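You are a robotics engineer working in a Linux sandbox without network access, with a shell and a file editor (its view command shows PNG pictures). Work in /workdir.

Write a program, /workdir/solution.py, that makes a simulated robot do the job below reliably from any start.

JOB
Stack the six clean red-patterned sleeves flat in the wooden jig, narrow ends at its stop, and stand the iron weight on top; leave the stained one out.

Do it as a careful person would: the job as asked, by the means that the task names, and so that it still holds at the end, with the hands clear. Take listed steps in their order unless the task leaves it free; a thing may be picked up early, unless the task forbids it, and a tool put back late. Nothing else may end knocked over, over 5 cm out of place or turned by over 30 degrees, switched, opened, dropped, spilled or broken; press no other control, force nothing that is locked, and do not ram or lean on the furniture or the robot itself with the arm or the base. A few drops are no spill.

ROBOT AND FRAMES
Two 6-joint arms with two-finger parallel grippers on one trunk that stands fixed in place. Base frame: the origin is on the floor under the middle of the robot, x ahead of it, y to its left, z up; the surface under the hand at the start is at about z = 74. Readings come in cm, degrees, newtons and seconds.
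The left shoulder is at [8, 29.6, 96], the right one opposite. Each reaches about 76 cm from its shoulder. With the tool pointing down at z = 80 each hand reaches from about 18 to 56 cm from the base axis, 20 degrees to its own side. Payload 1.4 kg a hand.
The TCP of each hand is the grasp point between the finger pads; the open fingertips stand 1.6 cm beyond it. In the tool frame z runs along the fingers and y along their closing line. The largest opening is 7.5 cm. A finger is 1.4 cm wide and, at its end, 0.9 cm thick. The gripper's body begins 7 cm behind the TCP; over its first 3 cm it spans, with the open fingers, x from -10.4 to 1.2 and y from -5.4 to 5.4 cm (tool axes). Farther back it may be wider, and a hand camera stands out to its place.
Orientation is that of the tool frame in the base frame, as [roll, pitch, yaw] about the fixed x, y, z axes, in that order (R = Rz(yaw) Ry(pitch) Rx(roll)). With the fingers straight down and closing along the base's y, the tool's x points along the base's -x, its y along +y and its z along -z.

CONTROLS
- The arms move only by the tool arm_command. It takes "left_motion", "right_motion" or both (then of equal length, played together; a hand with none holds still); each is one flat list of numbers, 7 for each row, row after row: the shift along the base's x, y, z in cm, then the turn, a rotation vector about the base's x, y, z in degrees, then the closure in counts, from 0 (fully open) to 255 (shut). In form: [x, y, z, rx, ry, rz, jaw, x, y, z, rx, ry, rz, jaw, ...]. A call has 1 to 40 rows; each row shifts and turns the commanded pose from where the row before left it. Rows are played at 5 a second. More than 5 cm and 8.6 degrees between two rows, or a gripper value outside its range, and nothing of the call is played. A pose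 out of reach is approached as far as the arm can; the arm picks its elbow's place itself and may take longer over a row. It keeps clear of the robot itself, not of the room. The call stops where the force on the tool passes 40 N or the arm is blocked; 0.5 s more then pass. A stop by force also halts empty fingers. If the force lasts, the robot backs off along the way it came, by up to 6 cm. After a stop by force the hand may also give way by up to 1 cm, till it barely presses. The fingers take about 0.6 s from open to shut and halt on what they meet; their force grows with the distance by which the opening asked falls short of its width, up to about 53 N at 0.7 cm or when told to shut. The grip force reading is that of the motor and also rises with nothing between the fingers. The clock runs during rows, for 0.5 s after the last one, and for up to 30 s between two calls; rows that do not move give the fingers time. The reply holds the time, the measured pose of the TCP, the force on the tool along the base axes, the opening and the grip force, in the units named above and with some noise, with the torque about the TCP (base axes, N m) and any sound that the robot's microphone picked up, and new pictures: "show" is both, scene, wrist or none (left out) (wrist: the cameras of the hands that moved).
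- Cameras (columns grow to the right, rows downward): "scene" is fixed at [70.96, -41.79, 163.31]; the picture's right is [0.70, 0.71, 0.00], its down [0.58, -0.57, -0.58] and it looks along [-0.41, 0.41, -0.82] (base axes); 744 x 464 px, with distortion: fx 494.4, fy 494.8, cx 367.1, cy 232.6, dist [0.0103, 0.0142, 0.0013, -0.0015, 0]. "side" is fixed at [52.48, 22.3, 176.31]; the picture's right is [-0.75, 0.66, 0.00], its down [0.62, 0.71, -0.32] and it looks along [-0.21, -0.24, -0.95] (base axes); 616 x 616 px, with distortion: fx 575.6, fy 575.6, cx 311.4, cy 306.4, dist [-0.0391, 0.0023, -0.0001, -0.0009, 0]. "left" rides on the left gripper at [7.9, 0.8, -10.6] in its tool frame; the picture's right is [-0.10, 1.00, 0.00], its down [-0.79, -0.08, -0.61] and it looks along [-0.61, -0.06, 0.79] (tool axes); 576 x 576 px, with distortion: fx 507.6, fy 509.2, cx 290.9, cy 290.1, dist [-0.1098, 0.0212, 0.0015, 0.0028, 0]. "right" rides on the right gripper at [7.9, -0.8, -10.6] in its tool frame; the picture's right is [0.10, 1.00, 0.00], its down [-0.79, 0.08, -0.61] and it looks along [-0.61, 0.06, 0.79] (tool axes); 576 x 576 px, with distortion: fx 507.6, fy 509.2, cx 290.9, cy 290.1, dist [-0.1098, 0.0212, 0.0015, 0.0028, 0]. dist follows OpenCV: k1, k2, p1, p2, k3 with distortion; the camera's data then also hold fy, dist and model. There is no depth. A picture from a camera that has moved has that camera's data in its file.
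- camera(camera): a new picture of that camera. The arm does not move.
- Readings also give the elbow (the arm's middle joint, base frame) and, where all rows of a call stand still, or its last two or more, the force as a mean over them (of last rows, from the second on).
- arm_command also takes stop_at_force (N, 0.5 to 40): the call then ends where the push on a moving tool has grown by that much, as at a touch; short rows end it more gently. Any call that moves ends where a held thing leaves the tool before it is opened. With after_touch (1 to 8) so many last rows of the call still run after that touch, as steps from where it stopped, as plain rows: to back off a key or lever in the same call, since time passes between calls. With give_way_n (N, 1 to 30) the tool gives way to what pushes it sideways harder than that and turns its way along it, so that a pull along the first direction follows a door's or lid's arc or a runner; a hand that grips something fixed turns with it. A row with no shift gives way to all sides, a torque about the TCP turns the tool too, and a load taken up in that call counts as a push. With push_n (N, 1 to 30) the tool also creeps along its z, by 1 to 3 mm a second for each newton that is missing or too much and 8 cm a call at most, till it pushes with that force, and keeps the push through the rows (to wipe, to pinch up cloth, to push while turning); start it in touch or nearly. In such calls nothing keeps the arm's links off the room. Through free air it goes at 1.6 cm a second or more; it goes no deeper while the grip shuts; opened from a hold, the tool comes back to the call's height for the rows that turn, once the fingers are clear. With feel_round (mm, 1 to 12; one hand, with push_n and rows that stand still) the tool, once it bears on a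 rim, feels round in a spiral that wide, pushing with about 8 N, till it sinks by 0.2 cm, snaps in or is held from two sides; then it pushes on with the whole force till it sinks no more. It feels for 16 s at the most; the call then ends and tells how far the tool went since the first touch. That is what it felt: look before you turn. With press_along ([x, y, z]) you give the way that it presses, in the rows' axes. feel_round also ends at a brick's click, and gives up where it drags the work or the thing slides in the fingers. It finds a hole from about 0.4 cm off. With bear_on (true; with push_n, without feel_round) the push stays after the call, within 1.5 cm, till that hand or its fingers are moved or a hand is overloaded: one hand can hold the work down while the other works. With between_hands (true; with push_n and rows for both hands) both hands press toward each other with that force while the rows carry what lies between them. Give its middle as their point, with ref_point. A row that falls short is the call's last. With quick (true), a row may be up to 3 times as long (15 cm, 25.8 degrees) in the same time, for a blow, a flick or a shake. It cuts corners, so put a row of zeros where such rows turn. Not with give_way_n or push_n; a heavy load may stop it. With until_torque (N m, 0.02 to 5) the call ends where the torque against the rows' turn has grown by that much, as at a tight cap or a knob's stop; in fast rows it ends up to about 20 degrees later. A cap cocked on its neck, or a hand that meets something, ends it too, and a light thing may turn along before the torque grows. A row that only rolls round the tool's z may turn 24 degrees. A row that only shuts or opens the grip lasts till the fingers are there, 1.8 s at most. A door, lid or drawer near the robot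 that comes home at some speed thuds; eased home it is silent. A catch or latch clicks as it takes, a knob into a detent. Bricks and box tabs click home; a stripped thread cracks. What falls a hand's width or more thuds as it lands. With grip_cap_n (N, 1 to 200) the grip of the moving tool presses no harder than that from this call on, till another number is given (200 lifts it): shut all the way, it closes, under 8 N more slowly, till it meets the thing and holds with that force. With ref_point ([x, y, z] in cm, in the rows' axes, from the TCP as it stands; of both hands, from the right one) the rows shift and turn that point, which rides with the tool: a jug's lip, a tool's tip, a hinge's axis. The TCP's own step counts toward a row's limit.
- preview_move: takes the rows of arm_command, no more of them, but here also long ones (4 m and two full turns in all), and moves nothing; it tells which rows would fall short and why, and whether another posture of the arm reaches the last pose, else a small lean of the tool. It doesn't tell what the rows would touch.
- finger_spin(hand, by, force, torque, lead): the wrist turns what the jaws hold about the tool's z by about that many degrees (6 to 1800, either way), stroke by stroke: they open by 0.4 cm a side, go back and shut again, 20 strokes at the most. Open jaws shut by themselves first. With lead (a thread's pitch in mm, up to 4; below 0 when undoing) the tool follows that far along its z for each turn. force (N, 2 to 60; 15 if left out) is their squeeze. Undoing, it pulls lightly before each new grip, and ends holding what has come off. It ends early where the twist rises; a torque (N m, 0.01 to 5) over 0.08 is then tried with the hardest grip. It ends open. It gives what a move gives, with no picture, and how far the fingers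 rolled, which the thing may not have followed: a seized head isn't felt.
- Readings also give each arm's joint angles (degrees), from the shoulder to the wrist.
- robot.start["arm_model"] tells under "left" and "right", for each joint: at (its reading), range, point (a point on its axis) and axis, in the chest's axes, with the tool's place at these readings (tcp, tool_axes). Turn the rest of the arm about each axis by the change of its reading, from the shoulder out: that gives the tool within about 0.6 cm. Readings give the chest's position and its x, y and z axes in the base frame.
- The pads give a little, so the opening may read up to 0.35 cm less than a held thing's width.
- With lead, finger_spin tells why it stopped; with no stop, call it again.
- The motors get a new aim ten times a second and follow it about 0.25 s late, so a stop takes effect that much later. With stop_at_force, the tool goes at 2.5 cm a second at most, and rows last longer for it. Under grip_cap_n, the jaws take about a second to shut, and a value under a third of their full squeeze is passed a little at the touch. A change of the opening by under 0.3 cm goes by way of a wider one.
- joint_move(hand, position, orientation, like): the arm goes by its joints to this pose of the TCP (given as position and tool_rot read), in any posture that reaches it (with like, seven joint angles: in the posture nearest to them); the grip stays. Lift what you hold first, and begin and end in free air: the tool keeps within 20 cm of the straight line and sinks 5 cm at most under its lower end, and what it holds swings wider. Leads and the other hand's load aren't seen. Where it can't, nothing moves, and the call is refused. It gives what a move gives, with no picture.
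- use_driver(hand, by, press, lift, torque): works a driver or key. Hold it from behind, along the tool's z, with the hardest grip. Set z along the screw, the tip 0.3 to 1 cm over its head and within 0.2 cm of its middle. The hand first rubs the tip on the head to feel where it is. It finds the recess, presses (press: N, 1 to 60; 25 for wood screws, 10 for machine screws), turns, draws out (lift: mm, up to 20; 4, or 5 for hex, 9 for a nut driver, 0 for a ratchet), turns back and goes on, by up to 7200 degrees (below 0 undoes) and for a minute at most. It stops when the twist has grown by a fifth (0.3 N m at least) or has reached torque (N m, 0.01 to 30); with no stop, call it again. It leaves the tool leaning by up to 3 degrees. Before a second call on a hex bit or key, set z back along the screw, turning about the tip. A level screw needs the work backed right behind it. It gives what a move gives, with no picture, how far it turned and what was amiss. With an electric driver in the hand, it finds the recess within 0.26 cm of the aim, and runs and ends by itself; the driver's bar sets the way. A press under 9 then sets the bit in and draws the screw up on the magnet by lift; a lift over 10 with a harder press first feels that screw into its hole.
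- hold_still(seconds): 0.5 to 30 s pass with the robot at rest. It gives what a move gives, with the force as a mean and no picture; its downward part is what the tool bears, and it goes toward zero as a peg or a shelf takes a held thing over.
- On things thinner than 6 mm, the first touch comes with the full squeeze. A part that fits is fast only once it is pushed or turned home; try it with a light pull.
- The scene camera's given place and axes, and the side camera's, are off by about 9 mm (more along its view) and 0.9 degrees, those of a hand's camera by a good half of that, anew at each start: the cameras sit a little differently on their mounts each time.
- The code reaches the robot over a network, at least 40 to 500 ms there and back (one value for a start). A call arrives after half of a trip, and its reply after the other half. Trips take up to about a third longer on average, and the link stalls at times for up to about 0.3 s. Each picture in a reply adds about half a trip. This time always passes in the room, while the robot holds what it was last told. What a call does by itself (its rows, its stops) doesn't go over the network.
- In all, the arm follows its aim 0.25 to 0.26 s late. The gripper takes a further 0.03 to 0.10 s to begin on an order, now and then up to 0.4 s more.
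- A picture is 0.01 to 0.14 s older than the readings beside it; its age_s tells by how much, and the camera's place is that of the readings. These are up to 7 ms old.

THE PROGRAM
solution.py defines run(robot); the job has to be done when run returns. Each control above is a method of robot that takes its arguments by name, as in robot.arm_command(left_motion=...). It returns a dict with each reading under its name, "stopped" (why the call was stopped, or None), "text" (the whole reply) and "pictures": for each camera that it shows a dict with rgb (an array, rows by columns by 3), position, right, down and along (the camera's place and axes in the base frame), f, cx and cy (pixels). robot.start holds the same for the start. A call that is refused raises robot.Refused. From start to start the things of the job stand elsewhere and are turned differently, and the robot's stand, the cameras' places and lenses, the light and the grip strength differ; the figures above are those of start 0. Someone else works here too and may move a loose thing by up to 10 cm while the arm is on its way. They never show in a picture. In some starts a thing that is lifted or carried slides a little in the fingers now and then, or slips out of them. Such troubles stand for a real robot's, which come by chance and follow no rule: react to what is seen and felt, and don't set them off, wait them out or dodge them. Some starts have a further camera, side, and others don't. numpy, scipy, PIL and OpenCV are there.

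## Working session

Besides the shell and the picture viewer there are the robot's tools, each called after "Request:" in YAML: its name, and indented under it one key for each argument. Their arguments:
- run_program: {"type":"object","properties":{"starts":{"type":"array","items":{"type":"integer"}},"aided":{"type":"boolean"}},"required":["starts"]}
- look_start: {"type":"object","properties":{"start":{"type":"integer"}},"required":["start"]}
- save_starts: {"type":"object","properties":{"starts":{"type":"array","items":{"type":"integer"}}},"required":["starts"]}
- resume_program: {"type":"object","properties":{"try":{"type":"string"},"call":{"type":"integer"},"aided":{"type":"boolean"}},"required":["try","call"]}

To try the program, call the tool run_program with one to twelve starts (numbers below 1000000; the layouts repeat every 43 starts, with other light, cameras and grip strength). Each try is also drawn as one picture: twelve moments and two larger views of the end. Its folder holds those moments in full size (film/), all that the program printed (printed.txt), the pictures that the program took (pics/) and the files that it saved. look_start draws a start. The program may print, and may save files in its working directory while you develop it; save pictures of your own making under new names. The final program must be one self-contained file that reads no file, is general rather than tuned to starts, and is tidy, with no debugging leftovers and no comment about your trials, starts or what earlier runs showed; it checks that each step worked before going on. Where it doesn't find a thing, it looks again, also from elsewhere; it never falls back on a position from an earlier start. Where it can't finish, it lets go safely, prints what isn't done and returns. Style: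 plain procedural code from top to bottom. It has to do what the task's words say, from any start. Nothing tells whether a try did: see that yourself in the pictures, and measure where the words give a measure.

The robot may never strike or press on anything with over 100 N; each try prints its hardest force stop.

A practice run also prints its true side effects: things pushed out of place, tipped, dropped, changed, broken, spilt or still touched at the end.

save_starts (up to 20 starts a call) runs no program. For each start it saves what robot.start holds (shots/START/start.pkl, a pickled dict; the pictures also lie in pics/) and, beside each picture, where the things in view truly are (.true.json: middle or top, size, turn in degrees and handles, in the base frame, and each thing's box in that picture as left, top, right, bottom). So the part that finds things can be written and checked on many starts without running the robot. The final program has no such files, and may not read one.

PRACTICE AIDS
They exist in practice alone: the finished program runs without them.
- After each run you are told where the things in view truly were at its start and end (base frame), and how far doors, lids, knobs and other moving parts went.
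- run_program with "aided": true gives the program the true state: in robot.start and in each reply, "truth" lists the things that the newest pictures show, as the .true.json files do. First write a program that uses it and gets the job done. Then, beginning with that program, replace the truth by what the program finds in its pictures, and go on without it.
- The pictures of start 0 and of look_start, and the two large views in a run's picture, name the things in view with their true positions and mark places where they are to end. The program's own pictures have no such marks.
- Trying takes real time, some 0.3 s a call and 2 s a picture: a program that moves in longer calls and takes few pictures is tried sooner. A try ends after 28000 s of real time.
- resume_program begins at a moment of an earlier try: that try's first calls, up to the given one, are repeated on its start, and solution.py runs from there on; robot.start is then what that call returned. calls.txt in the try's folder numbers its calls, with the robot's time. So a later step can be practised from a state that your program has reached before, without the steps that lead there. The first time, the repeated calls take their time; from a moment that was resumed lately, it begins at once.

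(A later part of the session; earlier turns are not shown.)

View /workdir/dev/a.png

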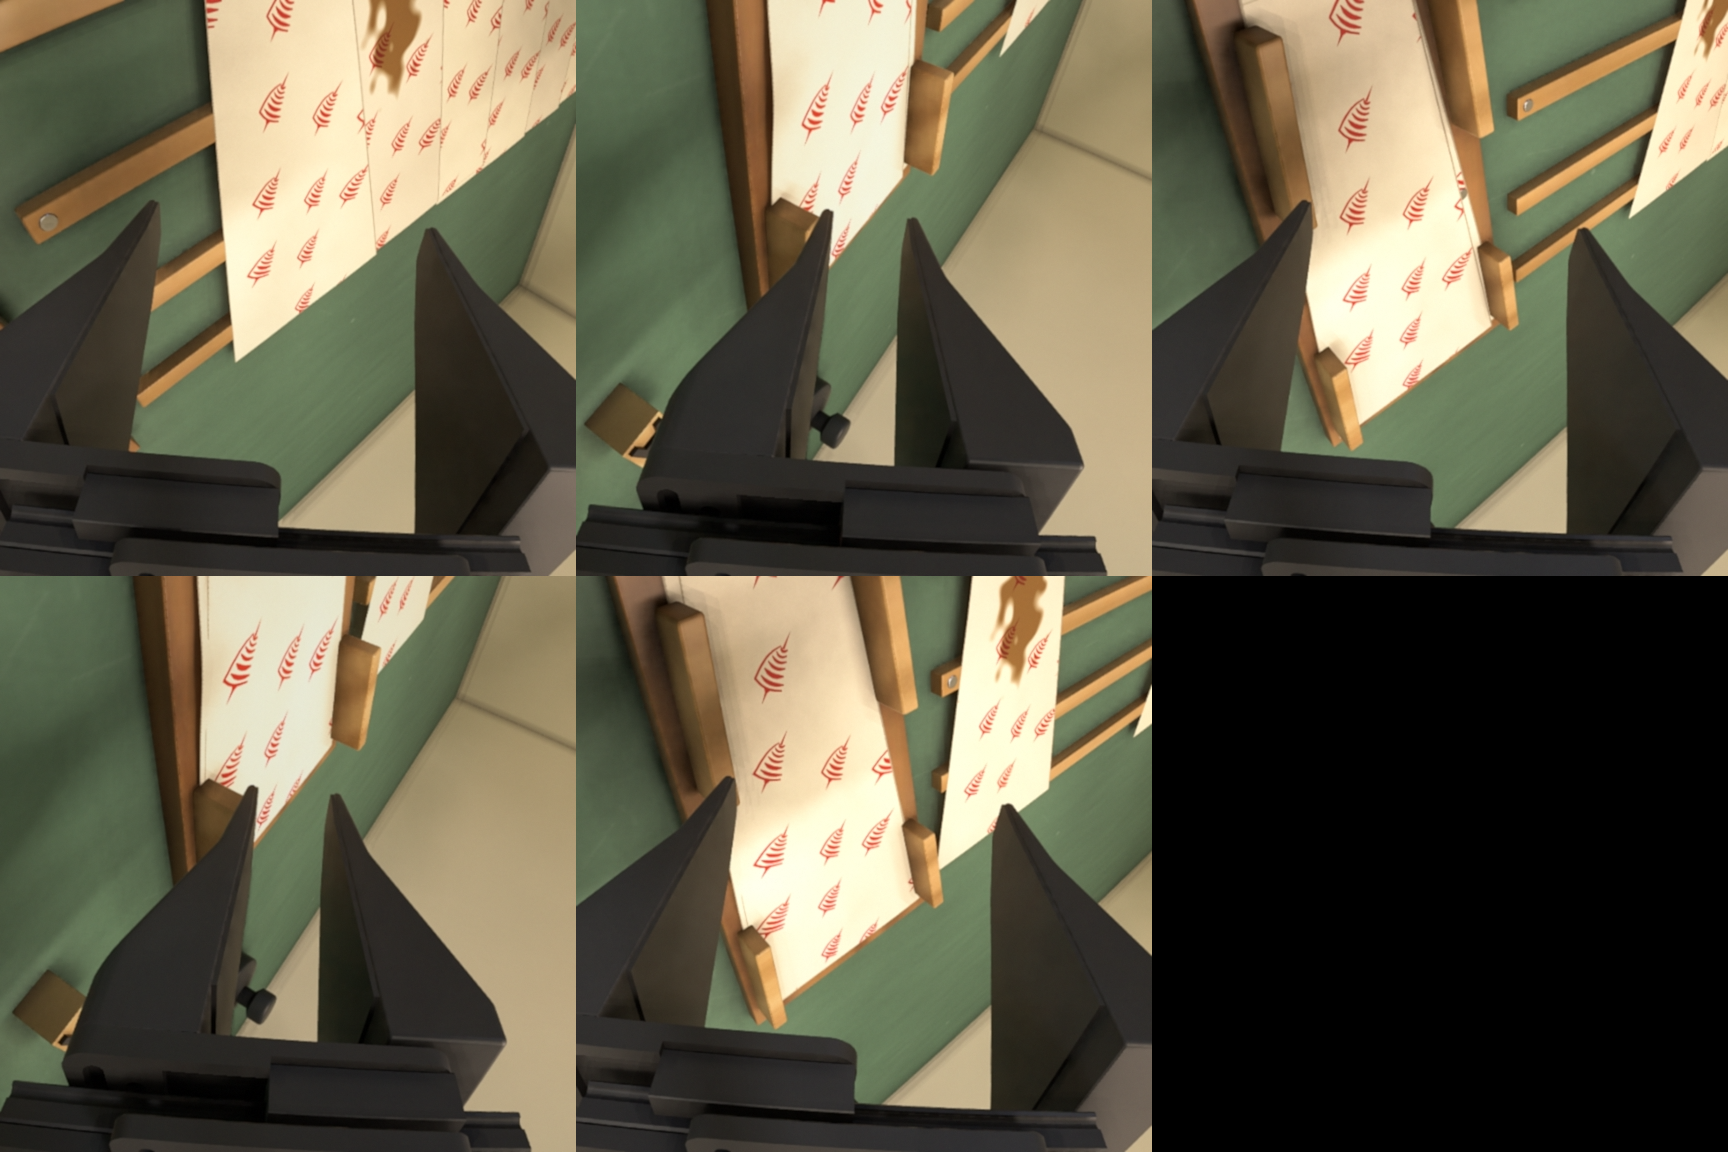

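```bash
cd /workdir; cat dev/build.sh; wc -l dev/p*.py dev/dbg.py; cat dev/p1.py
```

```text
cd /workdir/dev; cat p1.py dbg.py p2.py p3.py ${1:-p4.py} > ../solution.py; python3 -c "import ast;ast.parse(open('/workdir/solution.py').read())"
  324 dev/p1.py
  176 dev/p2.py
  161 dev/p2_033.py
  306 dev/p3.py
  250 dev/p3_033.py
  148 dev/p4.py
  107 dev/p4_033.py
   50 dev/dbg.py
 1522 total
import itertools

import cv2
import numpy as np
from scipy.ndimage import gaussian_filter1d, map_coordinates
from scipy.optimize import least_squares
from scipy.spatial.transform import Rotation

# Lengths are in cm and angles in degrees. A flat pose is (x, y, yaw).
DEBUG, TILT = [], []  #D
TABLE, WOOD, PAPER, DARK = range(4)
TOP = 74.0
DECK = TOP + 1.0
FENCE_TOP = DECK + 2.1
FENCES = np.array([(2.2, 9.8), (18.6, 26.2)])
RAILS = (4.0, 11.0, 18.0, 24.4)
WEIGHT = [(3.1, 0, 1.6), (0.7, 1.6, 3.0), (1.3, 3.0, 4.6)]  # radius, bottom and top of its disc, neck and knob
KNOB = np.array([0, 0, 3.7])
ROW = 16.5 + 7 * np.arange(7)  # from the jig along the rails: the overlapping sleeves, the topmost first
PARKING, STATION = 16.0, 30.5  # likewise: places for the stained sleeve, and for those beyond the right arm's reach
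DOWN = np.diag([-1.0, 1.0, -1.0])
RAKE, EDGE_YAW = -15, -7  # the fingers' slant in the plane of their pads, and the direction of a sleeve's near edge
SCOOP_GAP, HELD = 3.4, 0.06


# ---------------------------------------------------------------- geometry

def turn(x=0.0, y=0.0, z=0.0):
    return Rotation.from_euler("xyz", [x, y, z], degrees=True).as_matrix()


def spin(vector):
    return Rotation.from_rotvec(vector, degrees=True).as_matrix()


def rotvec(axes):
    return Rotation.from_matrix(axes).as_rotvec(degrees=True)


def unit(v):
    return v / np.maximum(np.linalg.norm(v, axis=-1, keepdims=True), 1e-9)


def ramp(value, low, high):
    return np.clip((value - low) / (high - low), 0, 1)


def span(half, step):
    return np.arange(-round(half / step), round(half / step) + 1) * step


def outof(pose, points):
    """Points given in a flat pose's frame, in the frame around it."""
    return np.asarray(points, float) @ turn(z=pose[2]).T + [pose[0], pose[1], 0]


def into(pose, points):
    return (np.asarray(points, float) - [pose[0], pose[1], 0]) @ turn(z=pose[2])


def relative(frame, pose):
    """A flat pose as seen from another."""
    return np.r_[into(frame, [pose[0], pose[1], 0])[:2], pose[2] - frame[2]]


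def absolute(frame, pose):
    return np.r_[outof(frame, [pose[0], pose[1], 0])[:2], pose[2] + frame[2]]


def solid(pose, x, right, left, low, high, kind):
    """A prism between two x, with the y of its right and left sides at each of them."""
    corners = [(x[0], right[0], 0), (x[1], right[1], 0), (x[1], left[1], 0), (x[0], left[0], 0)]
    return {"corners": outof(pose, corners), "low": low, "high": high, "kind": kind}


def fixtures(jig):
    """The jig's board, stop and four fences, then the rails; the origin is the middle of the stop's inner face."""
    parts = [solid(jig, (-1.1, 28.2), (-5.25, -8.0), (5.25, 8.0), TOP, DECK, WOOD),
             solid(jig, (-0.9, 0), (-3, -3), (3, 3), DECK, FENCE_TOP, WOOD)]
    for x in FENCES:
        inner = 3.45 + 0.12 * x
        parts += [solid(jig, x, inner, inner + 0.9, DECK, FENCE_TOP, WOOD), solid(jig, x, -inner - 0.9, -inner, DECK, FENCE_TOP, WOOD)]
    return parts + [solid(jig, (x - 0.72, x + 0.72), (9.55, 9.55), (65.6, 65.6), TOP, DECK - 0.1, WOOD) for x in RAILS]


def sleeve(pose, height=DECK, margin=0.0):
    """A sleeve; its origin is the middle of its narrow end."""
    half = np.array([3.15, 6.95]) + margin
    return solid(pose, (-0.25 - margin, 27.0 + margin), -half, half, height - 0.02, height, PAPER)


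def first_hit(origin, rays, solids):
    """For each ray the index of the solid that it meets first, or -1."""
    nearest, index = np.full(len(rays), np.inf), np.full(len(rays), -1)
    for k, part in enumerate(solids):
        corners = part["corners"]
        normals = np.vstack([np.cross(np.roll(corners, -1, 0) - corners, [0, 0, 1]), [0, 0, 1], [0, 0, -1]])
        room = np.r_[(normals[:4] * corners).sum(1), part["high"], -part["low"]] - normals @ origin
        rate = rays @ normals.T + 1e-12
        enter = np.where(rate < 0, room / rate, 0).max(1)
        hit = (enter < np.where(rate > 0, room / rate, np.inf).min(1)) & (enter < nearest)
        nearest[hit], index[hit] = enter[hit], k
    return index


# ---------------------------------------------------------------- pictures

def materials(rgb):
    """How much each pixel looks like table, wood, paper or dark metal, with the table as the reference colour."""
    smooth = cv2.GaussianBlur(rgb.astype(np.float32), (0, 0), 0.8)
    level = np.log(smooth + 4)
    spots = cv2.blur(level, (9, 9))[::4, ::4].reshape(-1, 3)
    greenness = spots @ [-0.7, 1, -0.3]
    r, g, b = np.moveaxis(level - np.median(spots[greenness > np.percentile(greenness, 92)], 0), 2, 0)
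    table = ramp(r - g, 0.26, 0.1) * ramp(b - g, 0.25, 0.15) * ramp(smooth[..., 0], 235, 205)
    wood = ramp(r - g, 0.15, 0.4) * ramp(b - g, 0.02, -0.1)
    rest = (1 - table) * (1 - wood)
    paper = rest * ramp(r, 0.2, 0.7)
    return np.array([table, wood, paper, np.maximum(rest - paper, ramp(g, -0.65, -1.0))], np.float32)


def project(view, points):
    lens = view["lens"]
    c = (points - view["place"]) @ view["axes"]
    x, y = (np.clip(c[..., k] / np.maximum(c[..., 2], 0.5), -1.5, 1.5) for k in (0, 1))
    k1, k2, p1, p2, k3 = lens.get("dist", np.zeros(5))
    r = x * x + y * y
    gain = 1 + r * (k1 + r * (k2 + r * k3))
    u = x * gain + 2 * p1 * x * y + p2 * (r + 2 * x * x)
    v = y * gain + 2 * p2 * x * y + p1 * (r + 2 * y * y)
    return np.stack([lens["cx"] + lens["f"] * u, lens["cy"] + lens.get("fy", lens["f"]) * v], -1)


def new_view(picture):
    """A picture with its camera's pose, its materials, and the two maps that step up at wood and at paper."""
    maps = materials(picture["rgb"])
    return {"lens": picture, "maps": maps, "steps": {WOOD: (1 + maps[WOOD] - maps[TABLE]) / 2, PAPER: maps[PAPER]},
            "free": np.pad(np.ones(np.array(maps[0].shape) - 8, np.uint8), 4), "place": np.array(picture["position"], float),
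            "axes": np.array([picture["right"], picture["down"], picture["along"]], float).T}


def mask_fingers(view, tcp, axes, gap):
    sections = [(0.8, -0.8, 1.8, 0.5), (1.0, -2.8, -1.0, 1.0), (1.3, -5, -3.4, 1.7), (1.3, -9, -7.0, 3.4)]
    for side, k in itertools.product((-1, 1), range(3)):
        corners = [(x, side * (gap / 2 + y), z) for front, back, z, thick in sections[k:k + 2] for x, y in ((front, -0.12), (front, thick), (back, -0.12))]
        cv2.fillConvexPoly(view["free"], cv2.convexHull(project(view, np.array(corners) @ axes.T + tcp).astype(np.int32)), 0)
    view["free"][int(project(view, axes @ [1.3, 0, -6.4] + tcp)[1]):] = 0


def sample(image, uv):
    return map_coordinates(image, [uv[..., 1], uv[..., 0]], order=1, mode="nearest", output=float)


def shows(view, points):
    return sample(view["free"], project(view, points)) > 0.9


def sample_steps(steps, kinds, uv):
    values = np.zeros(uv.shape[:-1])
    for kind, image in steps.items():
        values[kinds == kind] = sample(image, uv[kinds == kind])
    return values


def outline(view, solids, wanted, spacing=0.33):
    """Points on the wanted solids' edges where two materials should meet, with normals toward the paper or the wood."""
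    points, tangents, owners = [], [], []
    for k in wanted:
        part = solids[k]
        for a, b in zip(part["corners"], np.roll(part["corners"], -1, 0)):
            count = int(np.linalg.norm(b - a) / spacing) + 1
            for z in [part["high"]] + [part["low"]] * (part["kind"] == WOOD):
                points += list(a + np.outer((np.arange(count) + 0.5) / count, b - a) + [0, 0, z])
                tangents += [b - a] * count
                owners += [k] * count
    points, owners = np.array(points), np.array(owners)
    rays = unit(points - view["place"])
    across = unit(np.cross(rays, tangents))
    hits = np.array([first_hit(view["place"], rays + side * 0.002 * across, solids) for side in (-1, 1)])
    before, after = np.array([part["kind"] for part in solids] + [TABLE])[hits]
    keep = (before != after) & (hits == owners).any(0) & (rays @ view["axes"][:, 2] > 0.55)
    normals = unit(project(view, points + 0.02 * across) - project(view, points)) * np.sign(after - before)[:, None]
    return {"points": points[keep], "normals": normals[keep], "kinds": np.maximum(before, after)[keep], "owners": owners[keep]}


def search(view, edges, pose, grids, gap):
    """The flat pose on a grid around this one at which the edges agree best with the view."""
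    steps = {kind: cv2.GaussianBlur(image, (0, 0), gap / 2) for kind, image in view["steps"].items()}
    local, offset, best = into(pose, edges["points"]), gap * edges["normals"][:, None], (-np.inf, pose)
    for dy, dyaw in itertools.product(*grids[1:]):
        tries = pose + np.array([(dx, dy, dyaw) for dx in grids[0]])
        uv = project(view, outof((0, tries[0, 1], tries[0, 2]), local)[:, None] + tries * [1, 0, 0])
        rise = sample_steps(steps, edges["kinds"], uv + offset) - sample_steps(steps, edges["kinds"], uv - offset)
        score = (rise * np.abs(rise) * sample(view["free"], uv)).sum(0)
        if score.max() > best[0]:
            best = score.max(), tries[score.argmax()]
    return best[1]


def nearest_edges(view, edges, uv, reach):
    """How far along its normal each edge shows in the view, and how clearly."""
    blur = 1.5 + reach / 10
    margin = int(3 * blur)
    offsets = np.arange(-reach - margin, reach + margin + 1)
    line = uv[:, None] + offsets[:, None] * edges["normals"][:, None]
    rise = 2.5 * blur * gaussian_filter1d(sample_steps(view["steps"], edges["kinds"], line), blur, order=1) * sample(view["free"], line)
    offsets, rise = offsets[margin:-margin], rise[:, margin:-margin]
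    k = np.clip((rise * (1 - 0.3 * (offsets / reach) ** 2)).argmax(1), 1, len(offsets) - 2)
    a, b, c = (rise[np.arange(len(k)), k + j] for j in (-1, 0, 1))
    return offsets[k] + 0.5 * np.clip((a - c) / np.minimum(a - 2 * b + c, -1e-6), -1, 1), b


def shifted(view, pivot, change):
    rotation = spin(change[3:6])
    return dict(view, place=rotation @ (view["place"] - pivot) + pivot + change[:3], axes=rotation @ view["axes"])


def fit(view, pivot, doubt, reaches, solids, wanted, pose=None):
    """Fit the view's camera, and with a pose also the sleeve that lies there, to the edges in the picture.

    The camera shifts and turns about the pivot within about doubt (cm, degrees). Returns that change, the sleeve's pose,
    the number of edge points found on the solids, and the share found of those on the solids and of those on the sleeve."""
    x, sigma = np.zeros(9), np.r_[np.repeat(doubt, 3), 1.0, 1.0, 3.0]
    start = np.zeros(3) if pose is None else pose
    extra = [] if pose is None else [len(solids)]
    for reach in reaches:
        now = shifted(view, pivot, x)
        edges = outline(now, solids + [sleeve(start + x[6:], DECK + 0.03)][:len(extra)], list(wanted) + extra)
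        uv = project(now, edges["points"])
        offset, clear = nearest_edges(now, edges, uv, reach)
        own, local, weight = edges["owners"] == len(solids), into(start + x[6:], edges["points"]), 1.0 * (clear > 0.4)

        def misses(x):
            points = np.where(own[:, None], outof(start + x[6:], local), edges["points"])
            return weight * (((project(shifted(view, pivot, x), points) - uv) * edges["normals"]).sum(1) - offset)

        def costs(x, scale=0.25 * reach + 0.5):
            miss = misses(x) / scale
            return np.r_[scale * np.sign(miss) * np.sqrt(np.log1p(miss ** 2)), 1.5 * x / sigma]

        x = least_squares(costs, x, max_nfev=10).x
    found, expected = (weight > 0) & (np.abs(misses(x)) < 2.5), shows(now, edges["points"])
    shares = [(found & part).sum() / max((expected & part).sum(), 12) for part in (~own, own)]
    if DEBUG: DEBUG[0](shifted(view, pivot, x), edges, found)  #D
    return x[:6], start + x[6:], (found & ~own).sum(), shares


def find_mount(picture, tcp, axes, gap):
    """Place and axes of a hand's camera in the tool frame, corrected by where the fingertips show."""
    view = new_view(picture)
    dark = -np.log(cv2.GaussianBlur(picture["rgb"].astype(np.float32), (0, 0), 0.8).max(2) + 10)
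    view["steps"] = {DARK: -np.exp(-dark)}
    chain = np.array([(-0.55, 0.06, 1.36), (0.6, 0.06, 1.5), (0.6, 0.37, 1.5), (0.6, 0.68, -0.35)]) + [0, gap / 2, 0]
    along = np.concatenate([k + (np.arange(n) + 0.5) / n for k, n in enumerate((8, 5, 8))])
    side = np.repeat([-1, 1], len(along))[:, None]

    def pixels(shift, ahead=0.0):
        points = np.tile(np.transpose([np.interp(along + ahead, range(4), c) for c in chain.T]), (2, 1))
        return project(view, (points * np.where([0, 1, 0], side, 1) - shift) @ axes.T + tcp)

    uv = pixels(np.zeros(3))
    edges = {"normals": unit(pixels(np.zeros(3), 0.02) - uv)[:, ::-1] * [-1, 1] * side, "kinds": np.full(len(uv), DARK)}
    tries = np.array(list(itertools.product(span(56, 2), repeat=2)))
    for finger in np.split(np.arange(len(uv)), 2):
        inner, outer = (sample(dark, uv[finger] + tries[:, None] + s * edges["normals"][finger]) for s in (2.5, -2.5))
        uv[finger] += tries[(np.clip(inner - outer, -0.5, 0.5).mean(1) - 0.5 * inner.std(1)).argmax()]
    shift = least_squares(lambda s: (pixels(s) - uv).ravel(), np.zeros(3)).x
    for reach in (5, 3):
        uv = pixels(shift)
        offset, _ = nearest_edges(view, edges, uv, reach)
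        shift = least_squares(lambda s: ((pixels(s) - uv) * edges["normals"]).sum(1) - offset, shift, loss="soft_l1", f_scale=0.5).x
    return axes.T @ (view["place"] - tcp) + shift, axes.T @ view["axes"]


def blot(view, pose):
    """The area of solid brown that the view shows on a sleeve."""
    x, y = np.meshgrid(np.arange(1, 26, 0.25), span(6, 0.25))
    points = outof(pose, np.dstack([x, y, np.full_like(x, DECK)]))
    brown = (sample(view["maps"][WOOD], project(view, points)) > 0.5) & shows(view, points) & (np.abs(y) < 2 + 0.12 * x)
    return cv2.erode(brown.astype(np.uint8), np.ones((5, 5))).sum() / 16


def ring(radius, height, count=24):
    angles = np.arange(count) * 2 * np.pi / count
    return np.stack([radius * np.cos(angles), radius * np.sin(angles), np.full(count, height)], 1)


def spot_weight(view, around, room, step=0.7):
    """The foot of the weight, searched within this room of a point at the same height, and how well it matches (0 to 1)."""
    feet = np.add(around, [(x, y, 0) for x in span(room[0], step) for y in span(room[1], step)])
    inside, outside = np.vstack([ring(2.5, 1.6, 12), ring(1.3, 1.6, 6), ring(0.6, 4.6, 3)]), ring(4.3, 0.8, 16)
    score = np.zeros(len(feet))
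    for points, wanted in ((inside, view["maps"][DARK]), (outside, 1 - view["maps"][DARK])):
        uv = project(view, feet[:, None] + points)
        seen = sample(view["free"], uv)
        score += (sample(wanted, uv) * seen).sum(1) / np.maximum(seen.sum(1), 0.7 * len(points))
    return feet[score.argmax()], score.max() - 1


def fit_weight(view, foot):
    """Shift the weight, upright or leaning on something, until its silhouette covers the iron in the view.

    Returns its knob, and the share of the silhouette that is iron."""
    gain = (2 * view["maps"][DARK] - 1) * view["free"]

    def covered(middle, axes):
        mask = np.zeros(gain.shape, np.uint8)
        for radius, low, high in WEIGHT:
            uv = project(view, middle + (np.vstack([ring(radius, low), ring(radius, high)]) - KNOB / 3) @ axes.T)
            cv2.fillConvexPoly(mask, cv2.convexHull(np.round(16 * uv).astype(np.int32)), 1, shift=4)
        return gain[mask > 0]

    sight, best = unit(foot - view["place"]), (-np.inf, None, 0)
    steps = np.array([view["axes"][:, 0], np.cross(sight, view["axes"][:, 0]), 2 * sight])
    for tilt in [np.zeros(3), *ring(28, 0, 12)]:
        middle, axes = foot + KNOB / 3, spin(tilt)
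        for size, step in itertools.product((0.4, 0.4, 0.4, 0.4, 0.2, 0.2, 0.2, 0.1, 0.1, 0.05), steps):
            middle = max((middle + s * size * step for s in (0, -1, 1)), key=lambda middle: covered(middle, axes).sum())
        pixels = covered(middle, axes)
        if DEBUG: TILT.append((pixels.sum(), tilt, middle))  #D
        score = pixels.sum() * (0.975 if tilt.any() else 1)
        if score > best[0]:
            best = score, middle + axes @ KNOB * 2 / 3, (pixels > 0).sum() / (len(pixels) + 1)
    return best[1:]
```

```bash
cd /workdir; cat dev/dbg.py dev/p2.py
```

```text
np.set_printoptions(precision=2, suppress=True, linewidth=190)  #D
LAST, COUNT = [None], [0]  #D
def note(*a): print(*a, file=open('log.txt', 'a'), flush=True)  #D
def keep(view, edges, found): LAST[0] = view, edges, found  #D
DEBUG.append(keep)  #D
def snap(tag, marks=()):  #D
    view, edges, found = LAST[0]; im = view['lens']['rgb'][..., ::-1].copy(); vis = shows(view, edges['points'])  #D
    for k, (u, v) in enumerate(project(view, edges['points'])):  #D
        if vis[k]: cv2.circle(im, (int(u * 8), int(v * 8)), 12, (255, 0, 0) if found[k] else (0, 0, 255), -1, cv2.LINE_AA, 3)  #D
    for u, v in project(view, np.reshape(marks, (-1, 3))): cv2.circle(im, (int(u), int(v)), 2, (255, 0, 255), -1)  #D
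    COUNT[0] += 1; cv2.imwrite('v%02d_%s.jpg' % (COUNT[0], tag), im)  #D
TRUE = {}  #D
def truth(robot, tag='', lo=-99, hi=99):  #D
    if 'truth' not in robot.start: return  #D
    def poses(rep):  #D
        out = []  #D
        for t in {tuple(t['centre']): t for t in rep['truth'] if 'sleeve' in t['name']}.values():  #D
            c = np.array(t['corners']); k = int(np.argmin([np.linalg.norm(c[i] - c[(i + 1) % 4]) for i in range(4)]))  #D
            a, b = (c[k] + c[(k + 1) % 4]) / 2, (c[(k + 2) % 4] + c[(k + 3) % 4]) / 2  #D
            out.append((np.r_[a[:2], np.degrees(np.arctan2(*(b - a)[1::-1]))], t['top_z'], t['name'][0]))  #D
        return sorted(out, key=lambda o: o[0][1])  #D
    if 'J' not in TRUE: TRUE['J'] = poses(robot.start)[0][0] * [1, 1, 0] + [0.15, -16.5, 0]  #D
    rep = robot.camera(camera='side' if 'side' in robot.start['pictures'] else 'scene')  #D
    note('     TRUE', tag, *['%s%s z%.1f' % (n if n == 's' else '', relative(TRUE['J'], p).round(1), z - 75) for p, z, n in poses(rep) if lo < p[1] - TRUE['J'][1] < hi])  #D
DUMPS = [0]  #D
def dump(arm, job):  #D
    import pickle; DUMPS[0] += 1  #D
    a = {k: v for k, v in arm.items() if k != 'robot'}; a['reply'] = {'pictures': {k: dict(v) for k, v in a['reply'].get('pictures', {}).items()}}  #D
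    pickle.dump((a, job), open('d%02d.pkl' % DUMPS[0], 'wb')); note('   dump', DUMPS[0])  #D
def held(arm, job, tag, near=None):  #D
    robot = arm['robot']  #D
    if 'truth' not in robot.start: return  #D
    if 'J' not in TRUE: truth(robot)  #D
    rep = robot.camera(camera='side' if 'side' in robot.start['pictures'] else 'scene')  #D
    tip = tip_of(arm, job['jig']); ts = [t for t in rep['truth'] if 'sleeve' in t['name']]  #D
    t = min(ts, key=lambda t: np.linalg.norm((into(TRUE['J'], t['centre']) - [0, 0, 75] - tip - [-1, 4, 0]) * [1, 1, 3]))  #D
    c = into(TRUE['J'], t['corners']) - [0, 0, 75]  #D
    note('     HELD', tag, 'tip', tip.round(1), 'NF', c[0].round(1), 'NN', c[1].round(1), 'WN', c[2].round(1), 'WF', c[3].round(1), 'C', (into(TRUE['J'], t['centre']) - [0, 0, 75]).round(1))  #D
def wtruth(robot, job, arm=None):  #D
    if 'truth' not in robot.start: return  #D
    if 'J' not in TRUE: truth(robot)  #D
    rep = robot.camera(camera='scene')  #D
    for t in rep['truth']:  #D
        if 'weight' in t['name']: note('     WEIGHT', np.array(t['centre']), 'jig', into(TRUE['J'], t['centre']), {k: v for k, v in t.items() if 'tilt' in k or 'top' in k}, '' if arm is None else ('tcp-knob', arm['place'] - t['centre'] - [0, 0, 1.4])); break  #D
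def wsnap(view, foot):  #D
    im = view['lens']['rgb'][..., ::-1].copy()  #D
    for r, lo, hi in WEIGHT:  #D
        for z in (lo, hi):  #D
            for u, v in project(view, foot + ring(r, z)): cv2.circle(im, (int(u), int(v)), 1, (255, 0, 255), -1)  #D
    COUNT[0] += 1; cv2.imwrite('v%02d_weight.jpg' % COUNT[0], np.hstack([im, cv2.cvtColor((255 * view['maps'][DARK] * view['free']).astype(np.uint8), cv2.COLOR_GRAY2BGR)]))  #D


# ---------------------------------------------------------------- arms

class Unfinished(Exception):
    """A step failed although it was tried again."""


JOINTS = [0, 1, 3, 4, 5, 6]
PLAY = np.array([0.3, 1.45, 1.15, 0.75, 0.85, 0.55])


def forward(arm, q):
    """Pose of the TCP at these joint angles, and how it changes with each of them."""
    model, axes, shift, joints = arm["model"], np.eye(3), arm["chest"], []
    for angle, j in zip(q, JOINTS):
        point, axis = axes @ model["point"][j] + shift, axes @ model["axis"][j]
        joints.append((point, axis))
        step = spin(axis * (angle - model["at"][j]))
        axes, shift = step @ axes, step @ (shift - point) + point
    tcp = axes @ model["tcp"] + shift
    points, lines = np.array(joints).transpose(1, 0, 2)
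    return tcp, axes @ np.transpose(model["tool_axes"]), np.vstack([np.radians(np.cross(lines, tcp - points).T), lines.T])


def inverse(arm, place, axes, q):
    """Joint angles for a pose, starting from q, and what is left of the distance to it."""
    low, high = np.array(arm["model"]["range"])[JOINTS].T
    for _ in range(25):
        tcp, now, jacobian = forward(arm, q)
        error = np.r_[place - tcp, rotvec(axes @ now.T)]
        if np.abs(error).max() < 0.005:
            break
        step = np.linalg.solve(jacobian.T @ jacobian + 1e-4 * np.eye(6), jacobian.T @ error)
        q = np.clip(q + step / max(1, np.abs(step).max() / 20), low, high)
    return q, np.abs(error).max()


def believe(arm, bias):
    """Take the joints to stand this far from their motors' readings."""
    arm["bias"] = bias
    arm["place"], arm["axes"], _ = forward(arm, arm["motors"] + bias)


def read(arm, reply):
    name = arm["name"]
    place, axes = np.array(reply[name + "_position"], float), turn(*reply[name + "_tool_rot"])
    arm["motors"] = inverse(arm, place, axes, np.array(reply[name + "_joint angles"], float)[JOINTS])[0]
    arm["gap"], arm["force"], arm["reply"] = reply[name + "_finger_gap"], np.array(reply[name + "_force"], float), reply
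    believe(arm, arm["bias"])


def new_arm(robot, name):
    arm = {"name": name, "robot": robot, "model": robot.start["arm_model"][name], "chest": np.array(robot.start["chest position"], float),
           "opening": 7.5, "lead": np.array([-PLAY, PLAY]), "bias": np.zeros(6), "mount": None, "located": False}
    read(arm, robot.start)
    arm["aim"], arm["home"] = (arm["place"], arm["axes"]), (arm["place"] - [3, 0, 0], arm["axes"])
    return arm


def learn(arm, way, moved):
    """Note how far each joint has stayed behind its aim: a small surprise is friction, a large one a load, which acts both ways."""
    lag = inverse(arm, *arm["aim"], arm["motors"])[0] - arm["motors"]
    change = lag - np.where(way > 0, arm["lead"][1], arm["lead"][0])
    driven = moved | (way * change > 0)
    change = np.where(driven, change, lag - np.clip(lag, *arm["lead"]))
    friction = np.clip(change, -0.3 - 0.5 * PLAY, 0.3 + 0.5 * PLAY)
    arm["lead"] = arm["lead"] + change - friction + friction * driven * np.where([way < 0, way > 0], 0.8, 0.15)


def move(arm, poses, opening=None, step=3.0, rest=1, free=True, **options):
    """Take the TCP through the poses on straight lines, aiming each joint past its goal by its friction.

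    In free air, where the arm comes to rest teaches how much that friction is, and a stopped move is finished slowly."""
    arm["opening"] = arm["opening"] if opening is None else opening
    counts = 255 * (1 - arm["opening"] / 7.5)
    origin, before, (aim, aim_axes) = arm["place"], arm["motors"], arm["aim"]
    lead = np.clip(inverse(arm, aim, aim_axes, before)[0] - before, *arm["lead"])
    place, axes, rows, passed, way = arm["place"], arm["axes"], [], [], np.zeros(6)
    q = anchor = before + arm["bias"]
    for k, (goal, goal_axes) in enumerate(poses):
        swing = rotvec(goal_axes @ axes.T)
        n = int(max(np.linalg.norm(goal - place) / step, np.linalg.norm(swing) / (2.5 * step))) + 1
        for s in np.arange(1, n + 1) / n:
            q = inverse(arm, place + s * (goal - place), spin(s * swing) @ axes, q)[0]
            moving = np.abs(q - anchor) > 0.08
            way, anchor = np.where(moving, np.sign(q - anchor), way), np.where(moving, q, anchor)
            lead = np.where(way > 0, arm["lead"][1], np.where(way < 0, arm["lead"][0], 0.6 * lead + 0.4 * arm["lead"].mean(0)))
            target, target_axes, _ = forward(arm, q - arm["bias"] + lead)
            row = np.r_[target - aim, rotvec(target_axes @ aim_axes.T)]
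            parts = int(max(np.linalg.norm(row[:3]) / 4.9, np.linalg.norm(row[3:]) / 8.4)) + 1
            rows += [[*(row / parts), counts]] * parts
            passed.append((place + (s - 0.5 / n) * (goal - place), k))
            aim, aim_axes = target, target_axes
        place, axes = goal, goal_axes
    rows += [[0, 0, 0, 0, 0, 0, counts]] * rest
    for k in range(0, len(rows), 40):
        chosen = {key: value for key, value in options.items() if key != "show" or k + 40 >= len(rows)}
        reply = arm["robot"].arm_command(**{arm["name"] + "_motion": np.ravel(rows[k:k + 40]).tolist()}, **chosen)
        if reply["stopped"]:
            break
    read(arm, reply)
    arm["aim"] = forward(arm, arm["motors"])[:2] if reply["stopped"] else (aim, aim_axes)
    if free and rest and not reply["stopped"]:
        learn(arm, way, way * (arm["motors"] - before) > 0.15)
    if len(poses): note('  mv', arm["name"][0], 't %.1f' % reply['t'], 'err', arm['place'] - poses[-1][0], rotvec(arm['axes'] @ poses[-1][1].T), 'F', arm['force'], 'gap', arm['gap'], reply['stopped'] or '')  #D
    missing = np.linalg.norm(place - arm["place"])
    if reply["stopped"] and free and passed and missing > 3:
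        if "stop_at_force" in options and missing > np.linalg.norm(place - origin) - 1:
            raise Unfinished("the %s arm is blocked" % arm["name"])
        k = min(passed, key=lambda point: np.linalg.norm(point[0] - arm["place"]))[1]
        move(arm, poses[k:], step=1, rest=rest, **dict(options, stop_at_force=30))


def arrive(arm, pose, within, **options):
    """Move to a pose, and again while the arm comes to rest too far from it."""
    for _ in range(4):
        move(arm, [pose], **options)
        if np.linalg.norm(arm["place"] - pose[0]) < within:
            break


def tip_at(frame, point, tilt, gap=0.0):
    """The TCP pose that puts the right-hand fingertip at a point of a flat frame (z above the deck), the tool tilted from straight down."""
    axes = turn(z=frame[2] + tilt[2]) @ turn(x=tilt[0]) @ turn(y=tilt[1]) @ DOWN
    return outof(frame, point) + [0, 0, DECK] - axes @ [0, -gap / 2, 1.6], axes


def tip_of(arm, frame, gap=0.0):
    return into(frame, arm["place"] + arm["axes"] @ [0, -gap / 2, 1.6]) - [0, 0, DECK]


def touch(arm, frame, point, tilt, gap=0.0):
    """Lower the fingertip toward this point, and on past it, until something holds it up. Returns its height there."""
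    for depth in point[2] - np.array([0, 0.5, 1.0]):
        move(arm, [tip_at(frame, (point[0], point[1], depth), tilt, gap)], step=1, free=False)
        level = tip_of(arm, frame, gap)[2]
        note('   touch', tip_of(arm, frame, gap) - [point[0], point[1], 0], depth)  #D
        if level > depth + 0.3:
            break
    return level


def outward(arm, point):
    return unit((point - arm["chest"] - arm["model"]["point"][0]) * [1, 1, 0])


def bearing(arm, point):
    return np.degrees(np.arctan2(*outward(arm, point)[1::-1]))


def reaches(arm, pose, spare=2.5):
    return inverse(arm, pose[0] + spare * outward(arm, pose[0]), pose[1], arm["motors"])[1] < 0.05


def withdraw(arm):
    """Straight up, then back to where the arm began."""
    if np.linalg.norm(arm["place"] - arm["home"][0]) > 4:
        lift = arm["place"] + [0, 0, max(0, DECK + 10 - arm["place"][2])] - outward(arm, arm["place"])
        move(arm, [(lift, arm["axes"]), arm["home"]], rest=0)


def hand_view(arm):
    """What the hand's camera shows now, placed where the arm is believed to be."""
    name = arm["name"]
    picture = arm["reply"].get("pictures", {}).get(name) or arm["robot"].camera(camera=name)["pictures"][name]
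    if arm["mount"] is None:
        arm["mount"] = find_mount(picture, *forward(arm, arm["motors"])[:2], arm["gap"])
    view = dict(new_view(picture), place=arm["place"] + arm["axes"] @ arm["mount"][0], axes=arm["axes"] @ arm["mount"][1])
    mask_fingers(view, arm["place"], arm["axes"], arm["gap"])
    return view


def correct(arm, change):
    q = inverse(arm, arm["place"] + change[:3], spin(change[3:]) @ arm["axes"], arm["motors"] + arm["bias"])[0]
    believe(arm, q - arm["motors"])
```

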